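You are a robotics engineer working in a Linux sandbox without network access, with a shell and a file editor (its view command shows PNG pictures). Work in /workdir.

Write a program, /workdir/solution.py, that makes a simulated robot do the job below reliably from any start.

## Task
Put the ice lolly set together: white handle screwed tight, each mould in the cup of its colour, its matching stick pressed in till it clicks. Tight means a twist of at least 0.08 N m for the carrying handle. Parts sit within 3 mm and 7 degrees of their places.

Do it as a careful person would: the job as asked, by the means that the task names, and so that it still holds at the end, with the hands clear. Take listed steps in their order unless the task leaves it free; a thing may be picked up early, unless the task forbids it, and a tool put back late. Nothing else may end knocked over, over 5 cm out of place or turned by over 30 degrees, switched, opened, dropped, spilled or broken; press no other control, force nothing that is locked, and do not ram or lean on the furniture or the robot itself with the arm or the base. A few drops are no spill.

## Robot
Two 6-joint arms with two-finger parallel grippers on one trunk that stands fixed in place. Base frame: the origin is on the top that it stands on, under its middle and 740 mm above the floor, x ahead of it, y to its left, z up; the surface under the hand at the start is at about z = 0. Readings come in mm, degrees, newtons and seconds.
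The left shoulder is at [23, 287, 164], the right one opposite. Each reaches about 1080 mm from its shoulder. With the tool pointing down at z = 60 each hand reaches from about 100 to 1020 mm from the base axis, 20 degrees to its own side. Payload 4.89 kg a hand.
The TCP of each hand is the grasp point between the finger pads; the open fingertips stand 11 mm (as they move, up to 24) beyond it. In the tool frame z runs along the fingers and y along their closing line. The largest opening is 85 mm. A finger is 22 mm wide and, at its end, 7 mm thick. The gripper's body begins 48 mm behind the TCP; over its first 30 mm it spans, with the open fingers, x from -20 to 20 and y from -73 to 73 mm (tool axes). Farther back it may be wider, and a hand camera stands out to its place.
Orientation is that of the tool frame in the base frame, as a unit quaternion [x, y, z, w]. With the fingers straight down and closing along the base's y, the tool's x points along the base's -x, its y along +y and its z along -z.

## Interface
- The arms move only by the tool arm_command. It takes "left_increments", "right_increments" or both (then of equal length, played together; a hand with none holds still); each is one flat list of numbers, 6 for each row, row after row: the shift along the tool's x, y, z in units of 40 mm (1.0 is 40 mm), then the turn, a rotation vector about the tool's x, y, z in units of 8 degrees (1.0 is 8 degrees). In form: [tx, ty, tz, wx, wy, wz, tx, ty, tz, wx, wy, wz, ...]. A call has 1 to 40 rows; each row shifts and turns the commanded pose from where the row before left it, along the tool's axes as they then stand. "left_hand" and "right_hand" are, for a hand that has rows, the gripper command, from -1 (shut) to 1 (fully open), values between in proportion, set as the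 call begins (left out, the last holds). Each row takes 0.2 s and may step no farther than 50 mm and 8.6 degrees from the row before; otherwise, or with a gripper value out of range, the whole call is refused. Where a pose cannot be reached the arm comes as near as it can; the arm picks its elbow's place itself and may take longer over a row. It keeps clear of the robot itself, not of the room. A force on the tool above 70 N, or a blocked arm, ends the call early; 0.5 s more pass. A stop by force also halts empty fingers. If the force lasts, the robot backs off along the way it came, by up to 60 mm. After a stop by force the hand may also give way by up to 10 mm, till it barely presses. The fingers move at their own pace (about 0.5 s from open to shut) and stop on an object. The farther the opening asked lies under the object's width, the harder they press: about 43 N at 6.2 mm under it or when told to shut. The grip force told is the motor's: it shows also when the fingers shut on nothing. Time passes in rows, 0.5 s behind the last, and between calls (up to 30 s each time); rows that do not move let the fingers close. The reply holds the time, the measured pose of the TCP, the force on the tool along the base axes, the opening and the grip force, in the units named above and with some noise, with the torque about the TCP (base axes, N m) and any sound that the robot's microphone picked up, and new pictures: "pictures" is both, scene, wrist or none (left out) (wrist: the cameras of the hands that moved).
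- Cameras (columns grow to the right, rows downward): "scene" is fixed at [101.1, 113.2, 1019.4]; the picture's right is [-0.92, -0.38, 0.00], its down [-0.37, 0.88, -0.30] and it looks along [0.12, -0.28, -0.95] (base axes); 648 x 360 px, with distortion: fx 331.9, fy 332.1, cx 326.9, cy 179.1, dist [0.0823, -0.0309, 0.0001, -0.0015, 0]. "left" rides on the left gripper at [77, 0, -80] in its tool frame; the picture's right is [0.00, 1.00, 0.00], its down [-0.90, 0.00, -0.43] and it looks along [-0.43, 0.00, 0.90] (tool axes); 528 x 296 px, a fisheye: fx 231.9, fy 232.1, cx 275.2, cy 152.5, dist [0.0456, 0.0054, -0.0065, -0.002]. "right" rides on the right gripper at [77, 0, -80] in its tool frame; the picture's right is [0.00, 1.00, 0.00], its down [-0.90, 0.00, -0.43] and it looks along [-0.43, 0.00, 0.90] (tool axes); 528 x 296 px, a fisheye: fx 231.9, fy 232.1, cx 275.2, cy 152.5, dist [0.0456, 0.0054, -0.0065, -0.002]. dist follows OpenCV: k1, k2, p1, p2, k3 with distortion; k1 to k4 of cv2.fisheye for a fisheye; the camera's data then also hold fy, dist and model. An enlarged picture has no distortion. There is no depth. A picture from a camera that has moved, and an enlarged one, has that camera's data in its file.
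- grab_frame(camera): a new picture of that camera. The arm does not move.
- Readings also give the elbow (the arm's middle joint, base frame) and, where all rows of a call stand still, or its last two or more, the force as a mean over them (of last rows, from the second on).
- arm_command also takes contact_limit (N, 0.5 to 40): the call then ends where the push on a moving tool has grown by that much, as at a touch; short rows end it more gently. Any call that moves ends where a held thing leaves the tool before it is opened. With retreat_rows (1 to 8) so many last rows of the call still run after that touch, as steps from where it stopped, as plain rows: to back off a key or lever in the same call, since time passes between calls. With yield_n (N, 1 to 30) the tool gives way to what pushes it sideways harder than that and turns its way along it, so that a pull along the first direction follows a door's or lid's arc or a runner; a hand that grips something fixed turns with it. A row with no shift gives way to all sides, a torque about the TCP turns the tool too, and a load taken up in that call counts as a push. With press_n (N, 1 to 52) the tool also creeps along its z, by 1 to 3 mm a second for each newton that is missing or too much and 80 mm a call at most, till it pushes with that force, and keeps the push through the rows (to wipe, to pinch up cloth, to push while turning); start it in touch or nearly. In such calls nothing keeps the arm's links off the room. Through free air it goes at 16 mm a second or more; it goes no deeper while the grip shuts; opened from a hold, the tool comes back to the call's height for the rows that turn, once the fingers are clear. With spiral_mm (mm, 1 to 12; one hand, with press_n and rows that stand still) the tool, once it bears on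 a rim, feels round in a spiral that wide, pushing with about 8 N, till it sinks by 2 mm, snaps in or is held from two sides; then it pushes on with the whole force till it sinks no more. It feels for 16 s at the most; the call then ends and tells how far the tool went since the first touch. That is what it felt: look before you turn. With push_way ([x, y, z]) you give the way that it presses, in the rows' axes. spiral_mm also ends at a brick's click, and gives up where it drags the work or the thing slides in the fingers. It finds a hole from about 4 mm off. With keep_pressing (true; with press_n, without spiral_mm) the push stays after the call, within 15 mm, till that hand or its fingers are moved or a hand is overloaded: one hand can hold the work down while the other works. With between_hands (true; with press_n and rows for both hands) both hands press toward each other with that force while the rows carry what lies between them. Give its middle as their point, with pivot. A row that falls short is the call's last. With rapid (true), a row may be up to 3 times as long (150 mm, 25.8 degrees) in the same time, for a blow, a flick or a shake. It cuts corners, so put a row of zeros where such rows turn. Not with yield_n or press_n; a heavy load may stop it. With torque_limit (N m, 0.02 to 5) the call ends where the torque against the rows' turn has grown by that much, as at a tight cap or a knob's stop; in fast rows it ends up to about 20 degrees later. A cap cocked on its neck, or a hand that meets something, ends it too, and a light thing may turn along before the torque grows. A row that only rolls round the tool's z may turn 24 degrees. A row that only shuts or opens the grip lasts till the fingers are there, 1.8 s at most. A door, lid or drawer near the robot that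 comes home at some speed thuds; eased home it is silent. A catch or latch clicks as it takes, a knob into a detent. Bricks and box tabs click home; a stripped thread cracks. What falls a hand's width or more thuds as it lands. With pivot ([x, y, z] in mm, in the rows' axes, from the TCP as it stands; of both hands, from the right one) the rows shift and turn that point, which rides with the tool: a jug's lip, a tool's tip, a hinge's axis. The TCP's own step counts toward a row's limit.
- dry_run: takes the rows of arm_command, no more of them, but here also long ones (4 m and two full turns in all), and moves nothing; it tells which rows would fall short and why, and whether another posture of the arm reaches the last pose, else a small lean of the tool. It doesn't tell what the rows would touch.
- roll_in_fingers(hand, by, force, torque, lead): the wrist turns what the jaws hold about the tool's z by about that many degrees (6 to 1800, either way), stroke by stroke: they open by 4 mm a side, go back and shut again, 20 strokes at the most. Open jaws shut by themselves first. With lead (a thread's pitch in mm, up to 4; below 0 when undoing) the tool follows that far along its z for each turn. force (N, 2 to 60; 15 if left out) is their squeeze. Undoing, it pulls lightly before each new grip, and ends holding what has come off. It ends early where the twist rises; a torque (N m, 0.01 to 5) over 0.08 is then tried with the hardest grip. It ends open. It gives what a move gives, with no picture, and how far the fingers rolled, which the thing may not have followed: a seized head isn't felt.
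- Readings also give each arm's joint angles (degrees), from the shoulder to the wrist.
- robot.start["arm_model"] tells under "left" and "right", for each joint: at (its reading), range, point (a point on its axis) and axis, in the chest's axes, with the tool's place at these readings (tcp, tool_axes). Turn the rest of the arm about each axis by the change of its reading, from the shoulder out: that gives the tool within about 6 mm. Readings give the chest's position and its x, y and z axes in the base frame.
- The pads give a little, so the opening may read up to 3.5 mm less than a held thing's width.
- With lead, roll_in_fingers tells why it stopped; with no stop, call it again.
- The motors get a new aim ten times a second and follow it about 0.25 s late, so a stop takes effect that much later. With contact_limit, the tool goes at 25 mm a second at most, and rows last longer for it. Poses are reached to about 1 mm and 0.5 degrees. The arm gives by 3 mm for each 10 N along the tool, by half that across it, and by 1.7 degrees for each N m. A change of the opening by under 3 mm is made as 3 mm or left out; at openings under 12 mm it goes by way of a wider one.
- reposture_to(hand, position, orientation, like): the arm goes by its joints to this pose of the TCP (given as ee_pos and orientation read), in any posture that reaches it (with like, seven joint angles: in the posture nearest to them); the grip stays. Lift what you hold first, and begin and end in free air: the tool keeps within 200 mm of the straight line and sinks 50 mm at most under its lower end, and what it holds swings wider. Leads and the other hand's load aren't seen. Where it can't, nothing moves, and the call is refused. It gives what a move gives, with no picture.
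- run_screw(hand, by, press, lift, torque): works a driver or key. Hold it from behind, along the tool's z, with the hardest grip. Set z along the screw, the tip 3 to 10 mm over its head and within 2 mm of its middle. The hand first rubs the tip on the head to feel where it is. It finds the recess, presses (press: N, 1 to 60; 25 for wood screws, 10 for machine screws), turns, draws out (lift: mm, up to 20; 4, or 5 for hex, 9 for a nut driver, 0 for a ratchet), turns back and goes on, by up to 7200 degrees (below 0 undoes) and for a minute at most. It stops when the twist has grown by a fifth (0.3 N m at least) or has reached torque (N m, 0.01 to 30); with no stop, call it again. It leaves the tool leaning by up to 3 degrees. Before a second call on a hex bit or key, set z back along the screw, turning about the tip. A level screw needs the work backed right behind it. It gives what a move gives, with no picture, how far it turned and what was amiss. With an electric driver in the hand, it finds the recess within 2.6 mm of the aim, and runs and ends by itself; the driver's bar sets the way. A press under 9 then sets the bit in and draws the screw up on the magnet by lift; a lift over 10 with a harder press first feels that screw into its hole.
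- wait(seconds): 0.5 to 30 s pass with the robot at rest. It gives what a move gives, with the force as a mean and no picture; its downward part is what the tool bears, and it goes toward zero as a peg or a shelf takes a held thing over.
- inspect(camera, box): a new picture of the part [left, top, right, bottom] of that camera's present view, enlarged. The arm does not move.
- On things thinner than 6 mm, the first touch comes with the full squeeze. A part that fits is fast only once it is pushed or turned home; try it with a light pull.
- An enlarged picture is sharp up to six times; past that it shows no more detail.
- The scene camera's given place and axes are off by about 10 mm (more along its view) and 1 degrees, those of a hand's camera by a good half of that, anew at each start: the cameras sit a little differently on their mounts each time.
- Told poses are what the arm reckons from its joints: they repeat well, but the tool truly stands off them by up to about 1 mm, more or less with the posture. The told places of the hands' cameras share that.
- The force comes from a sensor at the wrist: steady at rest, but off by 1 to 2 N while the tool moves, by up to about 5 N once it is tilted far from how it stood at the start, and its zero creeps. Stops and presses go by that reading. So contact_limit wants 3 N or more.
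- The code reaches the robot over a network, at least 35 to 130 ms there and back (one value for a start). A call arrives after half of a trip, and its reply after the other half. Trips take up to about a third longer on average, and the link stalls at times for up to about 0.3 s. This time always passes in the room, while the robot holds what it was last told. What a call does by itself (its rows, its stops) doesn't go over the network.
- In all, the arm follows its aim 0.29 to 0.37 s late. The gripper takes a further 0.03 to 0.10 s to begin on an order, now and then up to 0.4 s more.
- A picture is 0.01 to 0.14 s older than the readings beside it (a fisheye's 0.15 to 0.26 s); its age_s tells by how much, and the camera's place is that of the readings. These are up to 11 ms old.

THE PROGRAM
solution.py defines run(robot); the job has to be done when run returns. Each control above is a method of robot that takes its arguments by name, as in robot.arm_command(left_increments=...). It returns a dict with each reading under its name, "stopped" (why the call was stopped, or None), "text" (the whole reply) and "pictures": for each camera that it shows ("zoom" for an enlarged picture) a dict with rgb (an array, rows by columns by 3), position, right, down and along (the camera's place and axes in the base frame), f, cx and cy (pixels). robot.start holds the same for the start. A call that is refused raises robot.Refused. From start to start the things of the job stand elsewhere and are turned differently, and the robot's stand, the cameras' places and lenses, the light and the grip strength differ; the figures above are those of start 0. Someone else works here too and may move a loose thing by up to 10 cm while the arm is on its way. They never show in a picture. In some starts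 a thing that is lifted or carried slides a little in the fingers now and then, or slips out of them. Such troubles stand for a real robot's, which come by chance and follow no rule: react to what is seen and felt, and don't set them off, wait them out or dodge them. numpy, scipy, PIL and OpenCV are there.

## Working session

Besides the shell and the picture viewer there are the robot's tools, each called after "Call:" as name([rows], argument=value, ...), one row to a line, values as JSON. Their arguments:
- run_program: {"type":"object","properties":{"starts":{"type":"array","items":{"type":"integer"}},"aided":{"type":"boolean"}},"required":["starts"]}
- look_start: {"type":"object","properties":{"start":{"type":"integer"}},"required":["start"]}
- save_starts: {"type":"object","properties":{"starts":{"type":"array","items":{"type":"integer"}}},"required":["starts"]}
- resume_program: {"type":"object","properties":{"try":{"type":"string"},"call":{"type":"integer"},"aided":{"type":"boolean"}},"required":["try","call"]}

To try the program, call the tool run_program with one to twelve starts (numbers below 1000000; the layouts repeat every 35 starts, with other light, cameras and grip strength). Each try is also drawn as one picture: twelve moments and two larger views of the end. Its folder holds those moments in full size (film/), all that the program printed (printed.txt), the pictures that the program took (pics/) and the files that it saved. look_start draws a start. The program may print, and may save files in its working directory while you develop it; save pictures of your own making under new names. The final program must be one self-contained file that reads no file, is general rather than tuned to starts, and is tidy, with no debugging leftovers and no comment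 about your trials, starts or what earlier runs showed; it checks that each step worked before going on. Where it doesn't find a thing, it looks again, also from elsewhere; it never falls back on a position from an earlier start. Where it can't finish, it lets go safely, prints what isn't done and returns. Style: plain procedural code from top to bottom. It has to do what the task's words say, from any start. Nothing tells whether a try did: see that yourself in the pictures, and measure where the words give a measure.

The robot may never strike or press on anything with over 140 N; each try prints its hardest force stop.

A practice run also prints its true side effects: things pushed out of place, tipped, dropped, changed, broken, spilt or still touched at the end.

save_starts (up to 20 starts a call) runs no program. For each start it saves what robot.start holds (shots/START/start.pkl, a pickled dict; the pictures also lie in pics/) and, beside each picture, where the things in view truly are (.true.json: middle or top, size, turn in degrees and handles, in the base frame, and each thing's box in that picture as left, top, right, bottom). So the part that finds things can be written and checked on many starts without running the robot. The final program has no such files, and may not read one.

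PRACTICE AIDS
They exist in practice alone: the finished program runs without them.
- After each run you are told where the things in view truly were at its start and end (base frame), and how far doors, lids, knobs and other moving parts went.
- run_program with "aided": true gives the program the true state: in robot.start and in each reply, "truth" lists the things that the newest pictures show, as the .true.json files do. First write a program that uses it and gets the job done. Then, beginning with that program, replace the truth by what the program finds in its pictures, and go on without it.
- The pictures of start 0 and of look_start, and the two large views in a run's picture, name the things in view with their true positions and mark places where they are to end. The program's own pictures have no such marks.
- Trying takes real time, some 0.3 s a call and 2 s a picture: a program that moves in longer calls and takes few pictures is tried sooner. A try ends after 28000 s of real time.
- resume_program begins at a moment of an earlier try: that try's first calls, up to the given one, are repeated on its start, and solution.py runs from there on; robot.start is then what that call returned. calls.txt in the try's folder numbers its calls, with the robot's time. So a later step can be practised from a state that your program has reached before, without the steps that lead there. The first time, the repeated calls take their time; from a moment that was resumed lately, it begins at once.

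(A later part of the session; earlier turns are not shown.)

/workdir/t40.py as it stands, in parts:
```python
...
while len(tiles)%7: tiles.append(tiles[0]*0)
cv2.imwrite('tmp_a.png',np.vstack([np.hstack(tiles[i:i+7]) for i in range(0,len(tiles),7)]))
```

```bash
cd /workdir && python - <<'E'
import cv2, numpy as np
fs=['385_zoom','394_right','396_right','398_right','400_right','480_right','482_right','484_right','486_right']
ts=[]
for f in fs:
    im=cv2.imread(f'runs/041_start313/pics/{f}.png');h,w=im.shape[:2];s=min(528/w,296/h);im=cv2.resize(im,(int(w*s),int(h*s)))
    t=np.zeros((296,528,3),np.uint8);t[:im.shape[0],:im.shape[1]]=im;cv2.putText(t,f,(4,18),0,0.6,(0,0,255),2);ts.append(t)
cv2.imwrite('tmp_a.png',np.vstack([np.hstack(ts[i:i+3]) for i in range(0,9,3)]))
E
cat t43.py; cat src/c_survey.py; cat src/b_find.py
```

```text
src=open('t12.py').read(); exec(src[:src.index("def one(s)")])
import pickle
R=pickle.load(open('t41.pkl','rb')); E=[]
for r,T,c,_,_ in R:
    L=int(r[-3:])%35; L=39 if L==4 else L
    t=truth_things(lib0.truth(L))
    if 'leaflet' in t: E.append([*(T['leaflet']-t['leaflet'])[:2,3], step_between(t['leaflet']@turn(y=-30),T['leaflet']@turn(y=-30))[1][2]])
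print(len(E),np.round(np.mean(E,0),1),np.round(np.abs(E).max(0),1))
print(sorted({int(T['neighbour'][1,3]) for _,T,*_ in R}))
exec(open('vw.py').read().split('\n',2)[2])
vs=load_run('038_start261'); v=use([v for v in vs if 'look_closely' in v['who']][0])
things['leaflet']=shift(504,-57)@turn(y=30); things['neighbour']=shift(504,405)
q=solve('right',[tool_pose('right')@shift(z=40)],joints('right'))[0]; print(why('right',q[0],50,None))
for h in HANDS: setq(h,solve(h,[PARK[h]])[0][0])
for hand in HANDS:
    o=sorted(rate_grasps(hand,'pink mould',list_grasps('pink mould')),key=lambda m:-m[0]); print(hand,len(o),[round(float(m[0]),1) for m in o][:8])
    if o: G=things['pink mould']@o[0][1]; print(np.round(G[:3,2],2), why(hand,solve(hand,[G])[0][0],50,None))


# ---------------------------------------------------------------- looking round

PARK = {"left": shift(380, 340, 340) @ turn(y=180), "right": shift(400, -320, 340) @ turn(y=180)}
# Camera place, the point it looks at, and the way the fingers point from it.
SURVEY = {"left": [((330, 270, 440), (290, 210, 0), 0), ((400, 90, 400), (330, 20, 0), -90),
                   ((130, 90, 400), (200, 60, 0), 75), ((210, -110, 320), (250, -100, 0), -20)],
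          "right": [((350, -330, 440), (320, -300, 0), 0), ((420, -150, 400), (330, -160, 0), 90),
                    ((150, -150, 400), (220, -170, 0), -75), ((230, 10, 320), (260, -10, 0), 20)]}


def park(robot, hand):
    if np.linalg.norm(tool_pose(hand)[:3, 3] - PARK[hand][:3, 3]) > 10:
        travel(robot, hand, PARK[hand])


def tour(robot, hand, viewpoints, subject=None):
    """Pictures from those of the viewpoints that the camera can get to: wide ones, or close ones of a thing."""
    views = []
    park(robot, OTHER[hand])
    for eye, target, heading in viewpoints:
        goal = frame(eye, np.subtract(target, eye), turn(z=heading)[:3, 1]) @ inv(cameras[hand]["on tool"])
        if rate(hand, [[goal]], now[hand + "_width"], held.get(hand))[0] > 10 and find_way(hand, goal):
            travel(robot, hand, goal, rest=2)
            view = close_view(robot, hand, extent(subject, things[subject])) if subject else wide_view(robot, hand)
            views.append(view)
    return views


def move_stand(pose):
    things["stand"] = pose
    things.update({name: place(name) for name in done})


def in_place(views, name):
    """Whether a part that has been set in is seen there."""
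    return support(views, name, fit(views, name, place(name), (1,) * 6, reaches=(3, 2, 1))) > 0.25


def look_round(robot, spread=0):
    """Wide views of the table by both cameras; with a spread (mm), from other places than usual."""
    views = []
    for hand in sorted(HANDS, key=lambda hand: -np.linalg.norm(tool_pose(hand)[:3, 3] - PARK[hand][:3, 3])):
        aside = DICE.normal(0, [spread, spread, 0], (len(SURVEY[hand]), 3))
        views += tour(robot, hand, [(eye + off, target + 1.5 * off, heading)
                                    for (eye, target, heading), off in zip(SURVEY[hand], aside)])
    if len(views) < 2:
        raise Failed("the cameras cannot get over the table")
    return views


def look_under_holder(robot):
    """Wide views into the two open sides of the stick holder."""
    if "holder" not in things:
        return []
    middle, yaw = things["holder"][:3, 3], step_between(np.eye(4), things["holder"])[1][2]
    viewpoints = [(middle + turn(z=heading)[:3, :3] @ [-210, 0, 190], middle, heading)
                  for heading in yaw + np.array([-30, 0, 30, 150, 180, 210])]
    return tour(robot, "left" if middle[1] > 0 else "right", viewpoints)


def first_survey(robot):
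    """Finds the furniture and the stand, and tunes both cameras on the stand.  Gives the wide views."""
    views = look_round(robot, 40 * (setbacks["survey"] > 0))
    for hand in {view["hand"] for view in views}:
        cameras[hand]["mount"] = np.eye(4)
        balance_colours(hand, [view for view in views if view["hand"] == hand])
    things["stand"] = scan_for_stand(views)
    calibrate(views)
    if support(views, "stand", things["stand"]) < 0.5:
        del things["stand"]
        raise Failed("the stand is not to be seen")
    find_furniture(views)
    middle = things["stand"][:3, 3]
    near = [(middle + turn(z=heading)[:3, :3] @ [-60, 0, 250], middle, heading) for heading in (-60, 60)]
    close = [view for hand in (views[-1]["hand"], views[0]["hand"]) for view in tour(robot, hand, near, "stand")]
    calibrate(views + close)
    return views


def survey(robot):
    """Looks over the whole table, checks the parts that are in place, and finds the others."""
    if "stand" not in things:
        views = first_survey(robot)
    else:
        views = look_round(robot)
        poses = [fit(views, "stand", pose, ON_TABLE) for pose in (things["stand"], scan_for_stand(views))]
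        move_stand(max(poses, key=lambda pose: support(views, "stand", pose)))
        find_furniture(views)
    for name in sorted(done, reverse=True):
        covered = kind(name) == "mould" and name.replace("mould", "stick") in done
        if not covered and not in_place(views, name):
            done.remove(name)
            setbacks[name] += 1
    last_seen = {name: things.pop(name, None) for name in PARTS if name not in done and name not in in_hands()}
    for spread, enough in ((0, 0.55), (60, 0.48), (90, 0.42)):
        missing = [name for name in last_seen if name not in things]
        if spread and any(setbacks[name] < PATIENCE for name in missing):
            views = views[:8] + look_round(robot, spread) + look_under_holder(robot)
        for name in missing:
            pose = search(views, name, last_seen[name], enough)
            if pose is not None:
                things[name] = pose


# ---------------------------------------------------------------- finding things

# How a part comes to rest: its axis's tilt and the height of its middle.
RESTS = {"mould": [(0, 41), (88, 16.5), (180, 41)], "stick": [(108.5, 23.5), (0, 57)], "handle": [(91, 16), (0, 60)]}


def evidence(views, colour, points):
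    """From -1 to 1: how well the views agree that the points (rows, columns, 3) lie in a thing of that colour."""
    total, count = 0, 1
    for view in views:
        if ("votes", colour) not in view:
            votes = np.select([tint(view, colour) > 0, tint(view, "table") > 0], [1, -1], -0.25)
            view["votes", colour] = votes.astype(np.float32)
        value = np.nan_to_num(read_at(view["votes", colour], project(view, points))) * in_sight(view, points)
        total, count = total + value, count + np.abs(value)
    return total / count


def scan(views, pattern, yaws):
    """The pose on the table at which a pattern of (colour, x, y, z, weight) matches best, and how well."""
    step = 3
    x, y = np.meshgrid(np.arange(-30, 690, step), np.arange(-780, 480, step), indexing="ij")
    maps = {(colour, z): cv2.blur(evidence(views, colour, np.dstack([x, y, 0 * x + z])), (3, 3))
            for colour, z in {(row[0], row[3]) for row in pattern}}
    best, pose = -np.inf, None
    for yaw in yaws:
        total = 0
        for colour, dx, dy, z, weight in pattern:
            dx, dy = turn(z=yaw)[:2, :2] @ [dx, dy] / step
            total += weight * cv2.warpAffine(maps[colour, z], np.array([[1, 0, -dy], [0, 1, -dx]]), x.shape[::-1])
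        if total.max() > best:
            best, pose = total.max(), shift(x.flat[total.argmax()], y.flat[total.argmax()]) @ turn(z=yaw)
    return pose, best / sum(row[4] > 0 for row in pattern)


def scan_for_stand(views):
    pattern = [(colour, *(cup_place(colour) + 17 * way), 22, 1) for colour in COLOURS[1:] for way in RING[::8]]
    return scan(views, pattern, range(0, 360, 8))[0]


def find_furniture(views):
    """Finds what the arms have to keep clear of: the stick holder, the leaflet, the walls behind it and by the table's
    edge, and the next work place, which begins where the bare table beside the leaflet ends."""
    border = np.sign(RING[::4]) * np.minimum(np.abs(RING[::4]) * 1.5, 1)
    pattern = [("wood", *(way * [66 - 8 * sign, 104 - 8 * sign]), 60, sign) for way in border for sign in (1, -1)]
    holder, score = scan(views, pattern, range(0, 180, 6))
    if score > 0.4:
        things["holder"] = fit(views, "holder", holder, ON_TABLE)
    pattern = [("table", -5 * sign, y, 0, sign) for y in range(-200, 201, 25) for sign in (1, -1)]
    pattern += [("table", z * np.tan(np.radians(LEAFLET_LEAN)), side * (210 + 6 * sign), z, sign)
                for z in (10, 30, 50) for side in (1, -1) for sign in (1, -1)]
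    leaflet, score = scan(views, pattern, range(-6, 7))
    if score > 0.3:
        things["leaflet"] = leaflet @ turn(y=LEAFLET_LEAN)
    pattern = [("table", x, y, 0, np.sign(y)) for x in range(-150, 151, 30) for y in (30, 6, -6, -30)]
    edge, score = scan(views, pattern, [0])
    side = edge[1, 3] - 7 if score > 0.3 and edge[1, 3] < -500 else things["walls"][1, 3]
    things["walls"] = shift(things["leaflet"][0, 3] + 215, side)
    beside = np.dstack(np.mgrid[20:111:10, 220:620:4, 0:1][..., 0]) + things["leaflet"][:3, 3]
    bare = np.cumsum(evidence(views, "table", beside).mean(axis=0))
    if bare.max() > 5:
        things["neighbour"] = shift(things["leaflet"][0, 3], beside[0, bare.argmax(), 1] - 10)


def behind_leaflet(points):
    """How far points lie behind the leaflet's face, whose pictures are not to be taken for parts."""
    behind, aside, _ = apply(inv(things["leaflet"]), points).T
    return np.where(np.abs(aside) < 215, behind, -np.inf)


def blobs(views, colour):
    """The middles of the part-sized patches of a colour that no known thing accounts for, the plainest first."""
    grid = np.stack(np.meshgrid(np.arange(-91, 660, 7), np.arange(-640, 470, 7), np.arange(8, 170, 9)), axis=-1)
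    volume = np.maximum(evidence(views, colour, grid.reshape(len(grid), -1, 3)), 0).reshape(grid.shape[:3])
    volume *= np.all([distance_to(name, things[name], grid) > 4 for name in ("stand", "post", "neighbour")], axis=0)
    volume = ndimage.gaussian_filter(volume ** 2, 1) - ndimage.gaussian_filter(volume ** 2, 4)
    peaks = (volume == ndimage.maximum_filter(volume, 5)) & (volume > 0.03)
    seeds = grid[peaks][np.argsort(-volume[peaks])]
    for name, pose in things.items():
        if name.startswith(colour):
            seeds = seeds[distance_to(name, pose, seeds) > 3]
    return seeds[behind_leaflet(seeds) < -8][:8]


def match(views, name, pose, offsets):
    """Shifts a pose by the offset that brings its outline nearest to borders of its colour; gives a score too."""
    colour, total, count = name.split()[0], 0, 30
    for view in views:
        if ("border", colour) not in view:
            mask = (tint(view, colour) > 0).astype(np.uint8)
            view["border", colour] = sum(cv2.distanceTransform(side, cv2.DIST_L2, 3) for side in (mask, 1 - mask)) - 1
        eye, middle = camera_pose(view)[:3, 3], pose[None, :3, 3]
        points = apply(pose, outline(SHAPES[kind(name)], apply(inv(pose), eye[None])[0])[0][::3])
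        pixels = project(view, points) + (project(view, middle + offsets) - project(view, middle))[:, None]
        gaps = read_at(view["border", colour], pixels) * np.linalg.norm(middle - eye) / view["focal"][0]
        gaps[~in_sight(view, points + offsets[:, None])] = np.nan
        total, count = total + np.nansum(1 - np.minimum(gaps / 6, 1), axis=1), count + np.isfinite(gaps).sum(axis=1)
    return np.max(total / count), shift(*offsets[np.argmax(total / count)]) @ pose


def guesses(views, name, seed, attitudes):
    """The likeliest poses of a part round a seed point, for attitudes (tilt, height of the middle or None for any)."""
    cube = np.mgrid[-8:9:4, -8:9:4, -8:9:4].reshape(3, -1).T
    options = []
    for tilt, height in attitudes:
        for yaw in np.linspace(0, 360, 1 + int(23 * np.sin(np.radians(tilt))), endpoint=False):
            pose = shift(*seed[:2], height or seed[2]) @ turn(z=yaw) @ turn(y=tilt)
            along = np.arange(0, SHAPES[kind(name)][-1][1], 12) * np.array([[1], [-1]])
            offsets = (along.reshape(-1, 1, 1) * pose[:3, 2] + cube).reshape(-1, 3) * [1, 1, height is None]
            options.append(match(views, name, pose, 4 * np.unique(np.round(offsets / 4), axis=0)))
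    return sorted(options, key=lambda option: -option[0])[:3]


def at_rest(name, pose):
    """The pose in which a part rests on the table nearly as given, or None."""
    for tilt, height in RESTS[kind(name)]:
        if abs(angle(pose[:3, 2], UP) - tilt) < 8 and abs(pose[2, 3] - height) < 5:
            axis = (turn(z=np.degrees(np.arctan2(pose[1, 2], pose[0, 2]))) @ turn(y=tilt))[:3, 2]
            return frame([*pose[:2, 3], height], axis, pose[:3, 0])
    return None


def settle(views, name, pose):
    """Fits a part's pose, and gives its support, if it can be there.  One nearly as it would rest is set so exactly."""
    pose = fit(views, name, pose, ANYWHERE)
    if (resting := at_rest(name, pose)) is not None:
        pose = fit(views, name, resting, ON_TABLE, reaches=(3, 2, 1))
    possible = lowest(name, pose) > -6 and behind_leaflet(extent(name, pose)).max() < 7
    return pose, support(views, name, pose) * possible


def search(views, name, last_seen, enough):
    """A part's pose, or None if none has enough support: where it was last seen, else resting anywhere on the table,
    else in any attitude."""
    found, best = (None, 0) if last_seen is None else settle(views, name, last_seen)
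    if best > 0.65:
        return found
    seeds = blobs(views, name.split()[0])
    for attitudes in (RESTS[kind(name)], [(tilt, None) for tilt in range(0, 181, 20)]):
        for seed in seeds:
            for score, rough in guesses(views, name, seed, attitudes):
                pose, share = settle(views, name, rough) if score > 0.3 else (None, 0)
                if share > best:
                    found, best = pose, share
            if best > 0.75:
                break
        if best > 0.6:
            break
    return found if best > enough else None
```

View /workdir/tmp_a.png

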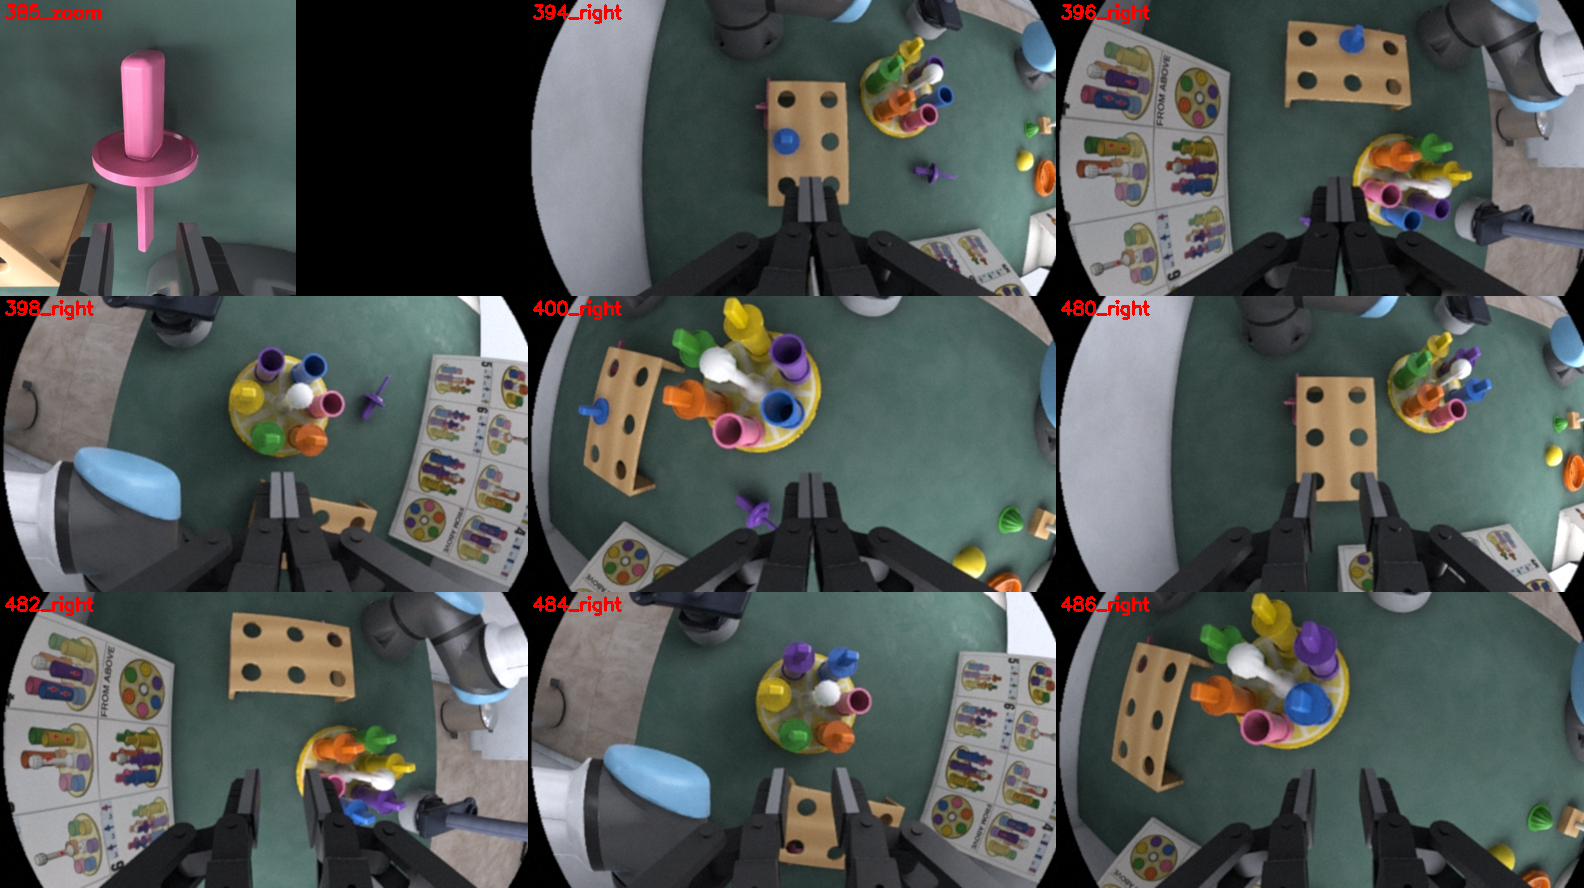

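```bash
cd /workdir && cat t27.py && cat t12.py && nproc && cat mkresume2.py && cat build.sh && cat src/dev_log.py
```

```text
# Monte Carlo: one part moved by <=100 mm (mode m) or dropped anywhere (mode d); can it be assembled?
src=open('t12.py').read(); exec(src[:src.index("def one(s)")])
choose_grasp=_choose
def trial(a):
    seed,mode=a; rng=np.random.default_rng(seed); s=lib0.starts()[seed%len(lib0.starts())]
    st=lib0.load(s); now.clear(); now.update(st); load_arms(st); things.clear(); held.clear(); done.clear(); load_cameras(st)
    for k in setbacks: setbacks[k]=0
    STAT.update(car=[],rows=0,pics=0,notes=[],tr=0); T=truth_things(lib0.truth(s)); t0=time.time()
    things.update(post=np.eye(4), leaflet=shift(455) @ turn(y=30)); things.update(T); things['walls']=shift(things['leaflet'][0,3]+215,min(-540,json.load(open('edges.json'))[str(s)])-7); things['neighbour']=shift(things['leaflet'][0,3],json.load(open('neigh.json'))[str(s%35)])
    for h in HANDS: setq(h,solve(h,[PARK[h]])[0][0]); now[h+'_width']=40
    if 'stand' not in T: return None
    k=0 if (mode=='m' and rng.random()<0.6) else rng.integers(13); name=PARTS[k]
    if name not in T: return None
    for n in PARTS[:k]: done.add(n); things[n]=place(n)
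    del things[name]
    for _ in range(200):
        if mode=='m':
            a,r=rng.uniform(0,6.283),rng.uniform(40,100); P=shift(r*np.cos(a),r*np.sin(a))@T[name]
            if kind(name)=='stick' and P[2,2]>0.9: return None
        else:
            tilt,h={'mould':(88,16.5),'stick':(108.5,23.5),'handle':(91,16)}[kind(name)]
            P=shift(*((rng.uniform(80,560),rng.uniform(-480,340)) if mode=='d' else (rng.uniform(480,690),rng.choice([rng.uniform(-520,-200),rng.uniform(200,440)]))),h)@turn(z=rng.uniform(0,360))@turn(y=tilt)
        S=part_spheres(name); c=apply(P,S[:,:3])
        if (behind_leaflet(c)>0).any(): continue
        if min((distance_to(n,p,c)-S[:,3]).min() for n,p in things.items())>0 and min((np.hypot(c[:,0]-60,np.abs(c[:,1])-420)-S[:,3]).min(),999)>75: break
    else: return None
    things[name]=P; log=[]
    for i in range(4):
        try: assemble(Stub(),name); break
        except Failed as e:
            log.append(str(e).replace(name,'X')); setbacks[name]+=1
            for h in HANDS: raise_hand(Stub(),h,200)
    ok=name in done
    return ok,f"{seed} L{s} {'ok ' if ok else 'BAD'} {name} {np.round(P[:3,3])} axis {np.round(P[:3,2],1)} {time.time()-t0:.0f}s {log}" if log else ''
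if __name__=='__main__':
    from multiprocessing import Pool
    with Pool(2) as p:
        R=[]
        for r in p.imap(trial,[(i,sys.argv[1]) for i in (range(int(sys.argv[2]),int(sys.argv[3])) if len(sys.argv)==4 else map(int,sys.argv[2:]))]):
            if r: R.append(r[0]); r[1] and print(r[1][:230],flush=True)
        print(sum(R),len(R))
# offline planning test: stub robot, true poses
exec(open('dv.py').read())
import json, lib0, sys, traceback
cv2.setNumThreads(1)
class Stub:
    class Refused(Exception): pass
def setq(hand,q):
    P=tool_at(hand,q); now[hand+'_ee_pos']=P[:3,3].tolist(); now[hand+'_orientation']=Rotation.from_matrix(P[:3,:3]).as_quat().tolist()
    now[hand+'_joint angles']=np.insert(q,2,0).tolist()
STAT={}
def follow(robot,hand,poses,rest=1,**o):
    now['stopped']=None; now['text']=''
    STAT['rows']+=len(poses)+rest+3
    for P in poses:
        q,g=solve(hand,[P],joints(hand))
        if not g[0]: STAT['notes'].append(f'unreach {hand} {np.round(P[:3,3])} {np.round(q[0])} {[f.name for f in traceback.extract_stack()[-4:-1]]}')
        setq(hand,q[0])
        if 'contact_limit' in o and hand in held and height_over_seat(hand)<(6 if kind(held[hand][0])=='handle' else 0) and held_by_top(held[hand][1]): now['stopped']='touch'; clicked.add(held[hand][0]); break
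    if hand+'_hand' in o: now[hand+'_width']=(o[hand+'_hand']+1)*42.5
    return now['stopped']
_grip=grip
def set_opening(robot,hand,w):
    STAT['rows']+=6
    now[hand+'_width']=w if w else STAT['w']; now[hand+'_grip_force']=0 if w else 40
    return now[hand+'_width']
def grip(robot,hand,name,pose):
    ih=inv(tool_pose(hand))@pose; spot=np.dot([0,0,10]-ih[:3,3],ih[:3,2])
    STAT['w']={'mould':35,'stick':18 if spot>0 else 4,'handle':29 if spot>25 else 14}[kind(name)]
    return _grip(robot,hand,name,pose)
def close_view(*a): STAT['pics']+=1; return None
def wide_view(*a): STAT['pics']+=1; return None
def fit(views,name,pose,*a,**k): return pose
def support(*a): return 1
def screw_tight(*a): return True
def why(hand,q,width,load):
    c,r,link=robot_spheres(hand,q[None],width,load); c=c[0]; f=link>=2; o={}
    g=(c[:,2]-r)*np.where((link==7)|(r<7),6,1); g[~f]=999; o['table']=(g.min(),link[g.argmin()])
    for n,p in things.items():
        g=distance_to(n,p,c)-r; g[~f]=999; o[n]=(g.min(),link[g.argmin()])
    o['self']=(gap_between(c[link>=5],r[link>=5],c[link<=2],r[link<=2]),0); o['self3']=(gap_between(c[link>=6],r[link>=6],c[link==3],r[link==3]),0)
    t,tr,_=robot_spheres(OTHER[hand],joints(OTHER[hand])[None],now[OTHER[hand]+'_width'],held.get(OTHER[hand])); o['other']=(gap_between(c[f],r[f],t[0],tr),0)
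    return [(k,round(float(v[0]),1),int(v[1])) for k,v in sorted(o.items(),key=lambda kv:kv[1][0])[:2]]
_plan=plan_route
def plan_route(hand,goal):
    t=time.time(); r=_plan(hand,goal); STAT['tr']=STAT.get('tr',0)+time.time()-t
    if len(r):
        q=np.vstack([between(hand,a,b,15.) for a,b in zip(r,r[1:])]); w,l=now[hand+'_width'],held.get(hand); c=gaps_to_all(hand,q,w,l).min(axis=1)
        if l: P=(tool_at(hand,q)@l[1])[:,:3,3]; STAT['car'].append([*P.max(0),len(q)*15])
        if c.min()<min(5,c[0]-1,c[-1]-1): STAT['notes'].append(f'   narrow {hand} {c.min():.0f} ends {c[0]:.0f} {c[-1]:.0f} {why(hand,q[c.argmin()],w,l)} n {len(r)}')
    else:
        a=joints(hand); w,l=now[hand+'_width'],held.get(hand)
        STAT['notes'].append(f"  route {hand} {np.round(a)} {np.round(tool_at(hand,a)[:3,3])} {why(hand,a,w,l)} -> {np.round(goal)} {np.round(tool_at(hand,goal)[:3,3])} {why(hand,goal,w,l)}")
        q=between(hand,a,goal,15.); c=clearance(hand,q,w,l); STAT['notes'].append(f"     direct {np.round(c).astype(int).tolist()} {why(hand,q[c.argmin()],w,l)}")
    return r
_choose=choose_grasp
def in_reach(*a): return True
def choose_grasp(robot,name):
    try: r=_choose(robot,name)
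    except Failed:
        pose=things[name]; axis=pose[:3,2]
        for hand in HANDS:
          for lean in (0,28):
           for heading in ((0,) if lean==0 else (0,90,180,270)):
            ap=(turn(z=heading+np.degrees(np.arctan2(axis[1],axis[0])))@turn(y=lean))[:3,:3]@-UP
            for flip in (0,180):
                spot,op=SIDE_GRASPS[kind(name)][0]
                G=frame(pose[:3,3]+spot*axis,ap,axis+1e-3*pose[:3,0])@shift(z=-15)@turn(z=flip)
                q,g=solve(hand,[G])
                if np.abs(tool_at(hand,q[0])-G).max()<1: STAT['notes'].append(f"     {hand} lean {lean} {heading} flip {flip} {g[0]} {np.round(q[0])} {why(hand,q[0],op,None)}")
        raise
    G=things[name]@r[1]
    q=solve(r[0],[G])[0][0]; w=why(r[0],q,r[2],None); sg=gaps_to_all(r[0],q[None],r[2])[0,-3]+14
    if sg<24 or angle(G[:3,2],-UP)>35 or r[2] not in (24,30,32,44,48): STAT['notes'].append(f'   tight {name} {np.round(things[name][:3,3])} {r[0]} lean {angle(G[:3,2],-UP):.0f} spot {(r[1]@shift(z=15))[2,3]:.0f} open {r[2]} self {sg:.0f} {w}')
    if VERB: STAT['notes'].append(f"   {name} {np.round(things[name][:3,3])} {r[0]} lean {angle(G[:3,2],-UP):.0f} spot {(r[1]@shift(z=15))[2,3]:.0f} gap {rate(r[0],[[G]],r[2],ignore=[name])[0]:.0f}")
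    return r
VERB=os.environ.get('VERB')
def one(s):
    st=lib0.load(s); now.clear(); now.update(st); load_arms(st); things.clear(); held.clear(); done.clear(); load_cameras(st)
    STAT.update(car=[],rows=0,pics=0,notes=[],tr=0)
    T=truth_things(lib0.truth(s)); t0=time.time()
    things.update(post=np.eye(4), neighbour=shift(455,360), walls=shift(670, -535), leaflet=shift(455) @ turn(y=30))
    R=Stub()
    for hand in HANDS: slide(R, hand, shift(z=max(0, 350 - tool_pose(hand)[2, 3])) @ tool_pose(hand), step=45)
    n=[len(tour(R,h,SURVEY[h])) for h in HANDS]
    things.update(T); things['walls']=shift(things['leaflet'][0,3]+215,min(-540,json.load(open('edges.json'))[str(s)])-7); things['neighbour']=shift(things['leaflet'][0,3],json.load(open('neigh.json'))[str(s%35)])
    miss=[p for p in PARTS+['stand','holder','leaflet'] if p not in T]
    for name in PARTS:
        if name not in T: done.add(name); things[name]=place(name); continue
        try: assemble(R,name)
        except Failed as e:
            STAT['notes'].append(f'FAIL {name} {np.round(T[name][:3,3])} {e} {[f.name for f in traceback.extract_tb(e.__traceback__)]}'); held.clear(); done.add(name); things[name]=place(name)
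            for h in HANDS: setq(h,solve(h,[PARK[h]])[0][0])
    return f"{s} views {n} missing {miss} sim {STAT['rows']*0.2:.0f} pics {STAT['pics']} cpu {time.time()-t0:.0f} route {STAT['tr']:.0f} carry mean {np.round(np.mean(STAT['car'],0))} max {np.round(np.max(STAT['car'],0))}"+''.join('\n    '+x for x in STAT['notes'])
if __name__=='__main__':
    from multiprocessing import Pool
    with Pool(2) as p:
        for r in p.imap(one,[int(a) for a in sys.argv[1:]] or lib0.starts()): print(r,flush=True)
2
# mkresume2.py START LIMIT "not done,..." [name to be first taken end for end] : dev build for resuming a try
import sys,pickle,os,numpy as np
os.system('./build.sh dev')
st=pickle.load(open(f'shots_extra/{sys.argv[1]}/start.pkl','rb'))
def plain(x):
    if isinstance(x,dict): return {k:plain(v) for k,v in x.items()}
    if isinstance(x,(list,tuple,np.ndarray)): return [plain(v) for v in x]
    return x.item() if isinstance(x,np.generic) else x
keep={k:plain(st[k]) for k in ('arm_model','chest axes','chest position')}
open('solution.py','a').write(f'''
_run2 = run
def run(robot):
    global _LIMIT
    start = {{**{keep!r}, **robot.wait(seconds=0.5)}}
    shots = {{h: robot.grab_frame(camera=h) for h in HANDS}}
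    start['pictures'] = {{h: shots[h]['pictures'][h] for h in HANDS}}
    now.update(start)
    for h in HANDS:
        if start[h + '_grip_force'] > 20 and start[h + '_width'] > 3:
            n = {sys.argv[3].split(',')[0]!r}
            ih = inv(tool_pose(h)) @ truth_things(shots['left']['truth'] + shots['right']['truth'])[n]
            ax = unit(ih[:3, 2] * [1, 0, 1]); held[h] = (n, frame(ih[:3, 3] * [1, 0, 1], ax, np.cross([0, 1, 0], ax)))
    _LIMIT = start['t'] + {sys.argv[2]}
    done.update(n for n in PARTS if n not in {sys.argv[3].split(',')!r})
    class R:
        Refused = robot.Refused
        def __getattr__(s, n): return start if n == 'start' else getattr(robot, n)
    _run2(R())
_first_survey = first_survey
def first_survey(robot):
    views = _first_survey(robot); move_stand(things['stand'])
    for n in done: things[n] = place(n)
    return views
_tour = tour
def tour(robot, hand, points, *a):
    if a: move_stand(things['stand']); points = [(e + 70 * UP, t, h) for e, t, h in points]
    return _tour(robot, hand, points, *a)
_search2, _wrong = search, {sys.argv[4:]!r}
def search(views, name, last, enough):
    out = _search2(views, name, last, enough)
    if name in _wrong and out is not None:
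        _wrong.remove(name)
        if out[:3, 2] @ [0.58, -0.81, 0] > 0: out = out @ turn(x=180)
        out = at_rest(name, out) if at_rest(name, out) is not None else out
        _note('taken end for end', np.round(out[:3, 2], 2))
    return out
_next_part = next_part
def next_part():
    if {sys.argv[3].split(',')[0]!r} in done and len({sys.argv[3].split(',')!r}) > 2: raise TimeoutError('enough')
    return _next_part()
''')
#!/bin/bash
# build.sh [dev]
cd /workdir
cat src/a_motion.py src/b_camera.py src/b_fit.py src/b_find.py src/c_survey.py src/c_grasp.py src/d_handle.py > solution.py
if [ "$1" = dev ]; then cat src/dev_truth.py src/dev_log.py >> solution.py; fi
python3 -m pyflakes solution.py 2>/dev/null; python3 -c "import ast;ast.parse(open('solution.py').read())"; wc -l solution.py


import pickle as _pk, time as _time, builtins as _bi, copy as _cp, inspect as _ins, traceback as _tb
_LOG = []
def _note(*a):
    if _LOG: _bi.print('   #', *a, file=_LOG[0].f, flush=True)
def print(*a, **k):
    _bi.print(*a, **k)
    if _LOG: _note('PRINT', *a)
class Log:
    def __init__(s, robot):
        s.r = robot; s.start = robot.start; s.Refused = robot.Refused; s.n = 0; s.f = open('log.txt', 'w'); s.t0 = _time.time()
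        s.truth = robot.start.get('truth'); s.vf = open('views.pkl', 'wb'); _LOG.append(s)
        _pk.dump({k: v for k, v in robot.start.items() if k != 'pictures'}, open('start.pkl', 'wb'))
    def __getattr__(s, name):
        def call(**kw):
            out = getattr(s.r, name)(**kw); s.n += 1
            if out.get('pictures'): s.truth = out.get('truth')
            args = {k: (len(v) // 6 if k.endswith('increments') else np.round(v, 2).tolist() if not isinstance(v, str) else v) for k, v in kw.items()}
            hands = [h for h in HANDS if h + '_increments' in kw or kw.get('hand') == h] or (HANDS if name == 'wait' else [])
            txt = ' '.join(f"{h[0]}:{out[h+'_ee_pos']} F{out[h+'_wrist_force']} T{out[h+'_ft_torque']} w{out[h+'_width']} g{out[h+'_grip_force']} j6={out[h+'_joint angles'][6]}" for h in hands if h + '_ee_pos' in out)
            known = ('t', 'chest', 'left_', 'right_', 'left joints', 'right joints', 'pictures', 'truth')
            extra = [l for l in out['text'].split('\n') if not l.startswith(known) or l.startswith(('the', 'tu', 'to'))]
            who = [f.function for f in _ins.stack(0)[1:6] if f.function not in ('follow', 'run', '<listcomp>', '<module>')]
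            _bi.print(s.n, round(_time.time() - s.t0), out.get('t', ''), '<'.join(who[:3]), name if name != 'arm_command' else '', args, txt, 'STOP ' + str(out['stopped']) if out['stopped'] else '', extra if name not in ('inspect', 'grab_frame') and extra else '', file=s.f, flush=True)
            if out.get('t', 0) > _LIMIT: raise TimeoutError('dev limit')
            return out
        return call
_make_view = make_view
def make_view(hand, data):
    v = _make_view(hand, data)
    if _LOG:
        L = _LOG[0]
        _pk.dump({**{k: x for k, x in v.items() if k in ('hand', 'told', 'dist', 'focal', 'centre')}, 'n': L.n, 'truth': L.truth,
                  'cameras': {h: {k: x for k, x in c.items() if k != 'lens'} for h, c in cameras.items()}, 'things': dict(things), 'held': dict(held), 'done': set(done),
                  'now': {k: x for k, x in now.items() if k not in ('pictures', 'truth', 'arm_model', 'text')},
                  'who': [f.function for f in _ins.stack(0)[1:5]]}, L.vf); L.vf.flush()
        v['n'] = L.n; v['truth'] = L.truth
    return v
def _err(name, pose, truth):
    T = truth_things(truth or [])
    if name not in T: return ''
    if name == 'stand': return f"err {np.round(pose[:2, 3] - T[name][:2, 3], 1).tolist()} yaw {step_between(T[name], pose)[1][2]:.1f}"
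    return f"err {np.round(pose[:3, 3] - T[name][:3, 3], 1).tolist()} tilt {np.degrees(np.arccos(np.clip(pose[2, 2], -1, 1))):.1f}/{np.degrees(np.arccos(T[name][2, 2])):.1f}"
_fit = fit
def fit(views, name, pose, *a, **k):
    out = _fit(views, name, pose, *a, **k)
    who = _ins.stack(0)[1].function
    if who not in ('settle', '<listcomp>', 'find_in_hand', 'in_place', 'look_at_stand', 'find_stand_again'):
        m, s = out[:3, 3] - pose[:3, 3], step_between(pose, out)[1]
        _note('fit', who, name, 'moved', np.round(m, 1).tolist(), np.round(s, 1).tolist(), 'support %.2f' % support(views, name, out), _err(name, out, views[-1].get('truth')))
    return out
_search = search
def search(views, name, last, enough):
    out = _search(views, name, last, enough)
    tr = [t for v in views for t in (v.get('truth') or [])]
    _note('search', name, None if out is None else (np.round(out[:3, 3]).tolist(), 'support %.2f' % support(views, name, out), _err(name, out, tr)))
    return out
_assemble = assemble
def assemble(robot, name):
    _note('=========== assemble', name)
    return _assemble(robot, name)
_find_in_hand = find_in_hand
def find_in_hand(views, hand):
    before = held[hand][1]
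    out = _find_in_hand(views, hand)
    name, ih = held[hand]
    _note('in hand', out, name, np.round(ih[:3, 3], 1).tolist(), 'moved', np.round(ih[:3, 3] - before[:3, 3], 1).tolist(), '%.1f' % angle(ih[:3, 2], before[:3, 2]), 'support %.2f' % support(views, name, held_pose(hand)), _err(name, held_pose(hand), _LOG[0].truth))
    return out
_in_place = in_place
def in_place(views, name):
    out = _in_place(views, name)
    _note('in place', out, name, 'support %.2f' % support(views, name, _fit(views, name, place(name), (1,) * 6, reaches=(3, 2, 1))), _err(name, place(name), [t for v in views for t in (v.get('truth') or [])]))
    return out
_LIMIT = 1700
_look_at_stand = look_at_stand
def look_at_stand(robot, hand, points):
    before = things['stand']; views = _look_at_stand(robot, hand, points); m, s = step_between(before, things['stand'])
    _note('stand moved', np.round(m[:2], 1).tolist(), '%.1f' % s[2], 'support %.2f' % support(views, 'stand', things['stand']), _err('stand', things['stand'], views[0].get('truth')))
    return views
_run = run
def run(robot):
    L = Log(robot)
    try:
        _run(L)
    except Exception as e:
        _note(_tb.format_exc()); _bi.print('CRASH', repr(e))
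    _bi.print('calls', L.n, 't', now['t'], 'real', round(_time.time() - L.t0))
```

```bash
cd /workdir && cat src/b_fit.py src/b_camera.py; sed -n 380,400p runs/041_start313/calls.txt; sed -n 335,365p runs/041_start313/calls.txt | tr '\n' ';'
```

```text
# ---------------------------------------------------------------- fitting outlines

ON_TABLE = (20, 20, 0.001, 0.001, 0.001, 20)
ANYWHERE = (20, 20, 20, 20, 20, 20)


def cup_place(colour):
    """Where that colour's cup stands on the stand; the white handle's place is the middle."""
    if colour not in COLOURS:
        return np.zeros(2)
    return CUP_CIRCLE * turn(z=60 * COLOURS.index(colour))[:2, 0]


def place(name):
    """The pose in which a part is to end."""
    return things["stand"] @ shift(*cup_place(name.split()[0]), SEAT_HEIGHT[kind(name)])


def pieces(name):
    """What shows of a thing: (colour, slices) for each of its colours.  The stand shows with the parts that it has;
    "cups" is that of it which tells how it is turned."""
    if name == "cups":
        return [piece for piece in pieces("stand") if piece[0] in COLOURS[1:]]
    if name != "stand":
        return [("wood" if name == "holder" else name.split()[0], SHAPES[kind(name)])]
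    slices = {colour: [(*CUP, 0, 0, *cup_place(colour))] for colour in COLOURS[1:]}
    slices["yellow"] = SHAPES["stand"][:1]
    for part in sorted(done):
        colour, rise = part.split()[0], SEAT_HEIGHT[kind(part)]
        slices[colour] = slices.get(colour, []) + [(z0 + rise, z1 + rise, *sizes, *cup_place(colour))
                                                   for z0, z1, *sizes, _, _ in SHAPES[kind(part)]]
    return list(slices.items())


def corners(piece):
    """Points round the two ends of a slice."""
    z0, z1, r0, r1, a, b, x, y = piece
    ring = np.vstack([RING * radius + np.sign(RING) * [a, b] + [x, y] for radius in (r0, r1)])
    return np.column_stack([ring, np.repeat([z0, z1], len(RING))])


def extent(name, pose):
    """Points that span a thing."""
    return apply(pose, np.vstack([corners(piece) for piece in SHAPES[kind(name)]]))


def lowest(name, pose):
    return extent(name, pose)[:, 2].min()


def outline(slices, eye):
    """Points on the outline of a solid as it is seen from eye, and the directions that lead out of it there."""
    look = inv(frame(eye, -eye, [0.8, 0.6, 0.001]))
    points, normals, cones = [], [], []
    for piece in slices:
        ring = corners(piece)
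        local = apply(look, ring)
        hull = ring[cv2.convexHull((local[:, :2] / local[:, 2:]).astype(np.float32), returnPoints=False)[:, 0]]
        sides = np.roll(hull, -1, axis=0) - hull
        across = np.cross(sides, unit(hull - eye))
        lengths = np.linalg.norm(across, axis=1) + 1e-9
        ends = np.cumsum(lengths)
        marks = np.arange(1.0, ends[-1], 2.0)
        side = np.searchsorted(ends, marks)
        cones.append(across / lengths[:, None])
        points.append(hull[side] + sides[side] * (1 - (ends[side] - marks) / lengths[side])[:, None])
        normals.append(cones[-1][side])
    points, normals = np.concatenate(points), np.concatenate(normals)
    covered = [((points + 0.5 * normals - eye) @ cone.T).max(axis=1) < 0 for cone in cones]
    free = ~np.any(covered, axis=0)
    return points[free], normals[free]


def edges(view, name, pose, reach):
    """Looks across a thing's outline for the edges of its colour.  A row for each point of the outline: the point, the
    way out, how far out the edge is (NaN without one), the size of a pixel there, and whether it is in plain sight."""
    eye = camera_pose(view)[:3, 3]
    found = []
    for colour, slices in pieces(name):
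        points, normals = outline(slices, apply(inv(pose), eye[None])[0])
        points, normals = apply(pose, points), normals @ pose[:3, :3].T
        pixels = project(view, points)
        outward = project(view, points + normals) - pixels
        grain = 1 / np.maximum(np.linalg.norm(outward, axis=1, keepdims=True), 0.01)
        span = reach + 2.5 * grain
        steps = np.linspace(-1, 1, 21) * span
        middles, aside = (steps[:, 1:] + steps[:, :-1]) / 2, span / 20 + 1.2 * grain + 0.2

        def across(image, offsets):
            return read_at(image, pixels[:, None] + offsets[..., None] * outward[:, None])

        inside, outside = across(tint(view, colour), middles - aside), across(tint(view, colour), middles + aside)
        table_inside, table_outside = (across(tint(view, "table"), middles + way) > 0 for way in (-aside, aside))
        shiny_rim = table_outside & ~table_inside & (across(tint(view, colour), middles - aside - 3) > 0)
        glare = shiny_rim | ((across(view["hsv"][2], middles - aside) > 0.96) & (outside < 0))
        change = np.sum(np.diff(across(view["smooth"], steps), axis=1) ** 2, axis=2)
        peak = (change >= np.roll(change, 1, axis=1)) & (change >= np.roll(change, -1, axis=1))
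        contrast = np.abs(across(view["smooth"], middles - aside) - across(view["smooth"], middles + aside)).max(axis=2)
        own_colour_behind = (inside > 0) & (outside > 0) & (contrast > 0.07) & (grain < 0.6) & (reach <= 2)
        trust = np.where((inside - outside > 0.5) | glare, 1, 1e-3 * own_colour_behind)
        merit = np.where(peak, trust * change * (1 - (middles / span) ** 2) ** 3, 0)
        best = merit.argmax(axis=1)[:, None]
        around = np.nan_to_num(change) ** 2 * (np.abs(np.arange(20) - best) <= 2) + 1e-20
        offset = np.where(merit.max(axis=1) > 0, np.sum(around * middles, axis=1) / around.sum(axis=1), np.nan)
        plain = table_inside[:, 10] | (inside[:, 10] > 0)
        shown = ~np.isnan(inside[:, 10]) & (in_sight(view, points) | (name == "holder"))
        found.append(np.column_stack([points, normals, offset, grain, plain])[shown])
    return np.vstack(found)


def equations(found, reach, centre):
    """Weighted linear equations for the small shift and turn (in centre's axes) that lay an outline on its edges."""
    found = found[np.isfinite(found[:, 6])]
    points, normals = apply(inv(centre), found[:, :3]), found[:, 3:6] @ centre[:3, :3]
    offset, grain = found[:, 6], found[:, 7]
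    weight = (1 - np.minimum(np.abs(offset) / (reach + 1.5 * grain), 1) ** 2) / (1 + 3 * grain)
    return np.hstack([normals, np.radians(np.cross(points, normals))]) * weight[:, None], offset * weight


def fit(views, name, pose, freedom, axes=np.eye(4), reaches=(8, 8, 5, 5, 3, 3, 2, 1.5, 1, 1)):
    """Moves a pose till the thing's outline lies on its edges in all views.  freedom says how far (mm, degrees) it may
    be off along and about the axes."""
    stiffness = np.diag(1 / np.array(freedom, float))
    moved = np.zeros(6)
    for reach in reaches:
        centre = shift(*pose[:3, 3] - axes[:3, 3]) @ axes
        matrix, target = equations(np.vstack([edges(view, name, pose, reach) for view in views]), reach, centre)
        step = np.linalg.lstsq(np.vstack([matrix, stiffness]), np.r_[target, -stiffness @ moved], rcond=None)[0]
        pose = centre @ shift(*step[:3]) @ turn(*step[3:]) @ inv(centre) @ pose
        moved += step
    return pose


def support(views, name, pose):
    """The share of the outline that lies on edges of the right colour; where it seems hidden, it counts for less."""
    found = np.vstack([edges(view, name, pose, 1.0) for view in views])
    hits = np.nan_to_num(1 - np.minimum(np.abs(found[:, 6]) / (1.5 + 1.2 * found[:, 7]), 1) ** 2)
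    return hits.sum() / (np.where((hits > 0) | (found[:, 8] > 0), 1, 0.4).sum() + 10)


def calibrate(views):
    """Fits the stand's place and how both cameras truly sit on their hands, together."""
    stiffness = np.diag(1 / np.array([99, 99, 1e-3, 1e-3, 1e-3, 99] + [5, 5, 5, 0.7, 0.7, 0.7] * 2))
    moved = np.zeros(18)
    for reach in (12, 12, 9, 9, 6, 6, 4, 4, 3, 2, 2, 1.5, 1, 1, 1):
        matrices, targets = [stiffness], [-stiffness @ moved]
        for view in views:
            found = edges(view, "stand", things["stand"], reach)
            by_stand, target = equations(found, reach, things["stand"])
            by_camera = -equations(found, reach, camera_pose(view))[0]
            matrices.append(np.hstack([by_stand] + [by_camera * (hand == view["hand"]) for hand in HANDS]))
            targets.append(target)
        step = np.linalg.lstsq(np.vstack(matrices), np.concatenate(targets), rcond=None)[0]
        moved += step
        stand, *mounts = [shift(*part[:3]) @ turn(*part[3:]) for part in step.reshape(3, 6)]
        things["stand"] = things["stand"] @ stand
        for hand, mount in zip(HANDS, mounts):
            cameras[hand]["mount"] = cameras[hand]["mount"] @ mount


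# ---------------------------------------------------------------- pictures

# Hue, how far it may be off, least and greatest saturation, least brightness.
TINTS = {"yellow": (58, 17, 0.42, 2, 0.12), "green": (112, 24, 0.34, 2, 0.06), "orange": (20, 17, 0.55, 2, 0.1),
         "pink": (333, 32, 0.22, 2, 0.1), "blue": (215, 18, 0.42, 2, 0.08), "purple": (265, 28, 0.28, 2, 0.08),
         "white": (0, 999, -1, 0.13, 0.35), "wood": (34, 10, 0.22, 0.56, 0.2), "table": (162, 28, 0.11, 0.38, 0.08)}
TABLE_RGB = np.array([0.76, 1.0, 0.94])


def camera_pose(view):
    return view["told"] @ cameras[view["hand"]]["mount"]


def project(view, points):
    """The pixels that show points of the base frame."""
    local = apply(inv(camera_pose(view)), points)
    off_axis = np.maximum(np.hypot(local[..., 0], local[..., 1]), 1e-9)
    if view["dist"] is None:
        spread = off_axis / np.maximum(local[..., 2], 1.0)
    else:
        theta = np.minimum(np.arctan2(off_axis, local[..., 2]), 1.4)
        spread = theta * np.polyval([*view["dist"][::-1], 1], theta ** 2)
    return local[..., :2] * (spread / off_axis)[..., None] * view["focal"] + view["centre"]


def in_sight(view, points):
    """Whether the camera can see points past the top of the stick holder."""
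    if "holder" not in things:
        return np.ones(points.shape[:-1], bool)
    underside, _, _, _, *half_size, _, _ = SHAPES["holder"][0]
    from_top = inv(things["holder"] @ shift(z=underside))
    eye, local = (from_top @ camera_pose(view))[:3, 3], apply(from_top, points)
    crossing = local + (eye - local) * local[..., 2:] / (local[..., 2:] - eye[2])
    return (local[..., 2] > 0) | (np.abs(crossing[..., :2]) > half_size).any(axis=-1)


def make_view(hand, data):
    return {"hand": hand, "rgb": data["rgb"], "told": frame(data["position"], data["along"], data["right"]),
            "dist": data.get("dist"), "focal": np.array([data["f"], data.get("fy", data["f"])]),
            "centre": np.array([data["cx"], data["cy"]])}


def load_cameras(start):
    for hand in HANDS:
        view = make_view(hand, start["pictures"][hand])
        on_tool = inv(tool_pose(hand)) @ view["told"]
        cameras[hand] = {"lens": view, "on tool": on_tool, "mount": np.eye(4), "gains": np.ones(3)}


def wide_view(robot, hand):
    return make_view(hand, robot.grab_frame(camera=hand)["pictures"][hand])


def close_view(robot, hand, points, margin=0):
    """An enlarged picture that holds the points, with a margin in mm round them."""
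    lens = cameras[hand]["lens"]
    points = np.vstack([points + margin * way for way in np.vstack([np.eye(3), -np.eye(3)])])
    pixels = project({**lens, "told": tool_pose(hand) @ cameras[hand]["on tool"]}, points)
    size = np.array(lens["rgb"].shape[1::-1])
    middle = np.clip((pixels.min(axis=0) + pixels.max(axis=0)) / 2, 30, size - 30)
    half = np.ptp(pixels, axis=0).max() / 2 + 12
    box = [*np.maximum(middle - half, 0), *np.minimum(middle + half, size)]
    return make_view(hand, robot.inspect(camera=hand, box=[int(side) for side in box])["pictures"]["zoom"])


def balance_colours(hand, views):
    """Takes out a camera's colour cast, by the colour of the table."""
    rgb = np.vstack([cv2.blur(view["rgb"], (3, 3)) for view in views])
    hue, saturation, value = cv2.split(cv2.cvtColor(rgb.astype(np.float32) / 255, cv2.COLOR_RGB2HSV))
    table = np.median(rgb[(np.abs(hue - 160) < 40) & (np.abs(saturation - 0.3) < 0.2) & (value > 0.15)], axis=0)
    cameras[hand]["gains"] = TABLE_RGB * table[1] / table


def tint(view, colour):
    """How surely each pixel has a colour, from -1 to 1."""
    if "hsv" not in view:
        rgb = np.where(view["rgb"] > 250, 1, view["rgb"] * cameras[view["hand"]]["gains"] / 255).astype(np.float32)
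        view["smooth"] = cv2.GaussianBlur(rgb, (0, 0), 1.0 if view["dist"] is None else 0.5)
        view["hsv"] = cv2.split(cv2.cvtColor(view["smooth"], cv2.COLOR_RGB2HSV))
    if colour not in view:
        hue, saturation, value = view["hsv"]
        middle, half, palest, deepest, darkest = TINTS[colour]
        margins = [(half - np.abs((hue - middle + 180) % 360 - 180)) / 12, (saturation - palest) / 0.12,
                   (deepest - saturation) / 0.1, (value - darkest) / 0.08]
        view[colour] = np.clip(np.min(margins, axis=0), -1, 1)
    return view[colour]


def read_at(image, pixels):
    """The image's values at the pixels (rows, columns, 2); NaN outside of it."""
    return cv2.remap(image, pixels.astype(np.float32), None, cv2.INTER_LINEAR, borderValue=(np.nan,) * 4)
380 743.6 s arm_command
381 748.5 s arm_command
382 750.1 s arm_command
383 751.4 s arm_command
384 752.6 s arm_command
385 752.7 s inspect
386 753.8 s dry_run
387 755.4 s arm_command
388 764.2 s arm_command
389 765.6 s arm_command
390 767.3 s arm_command
391 767.4 s inspect
392 768.4 s arm_command
393 771.2 s arm_command
394 772.8 s arm_command
395 774.0 s arm_command
396 775.4 s arm_command
397 778.0 s arm_command
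398 785.1 s arm_command
399 788.3 s arm_command
400 790.0 s arm_command
335 643.2 s arm_command;336 643.5 s dry_run;337 644.9 s arm_command;338 651.5 s arm_command;339 653.3 s arm_command;340 653.4 s inspect;341 654.4 s arm_command;342 657.2 s arm_command;343 658.7 s arm_command;344 661.6 s arm_command;345 663.2 s wait;346 665.0 s arm_command;347 672.1 s arm_command;348 672.2 s grab_frame;349 676.1 s arm_command;350 676.2 s grab_frame;351 682.6 s arm_command;352 682.7 s grab_frame;353 686.8 s arm_command;354 686.9 s grab_frame;355 689.7 s arm_command;356 692.1 s arm_command;357 692.2 s grab_frame;358 696.3 s arm_command;359 696.4 s grab_frame;360 702.7 s arm_command;361 702.8 s grab_frame;362 707.0 s arm_command;363 707.1 s grab_frame;364 716.3 s arm_command;365 716.5 s dry_run;
```

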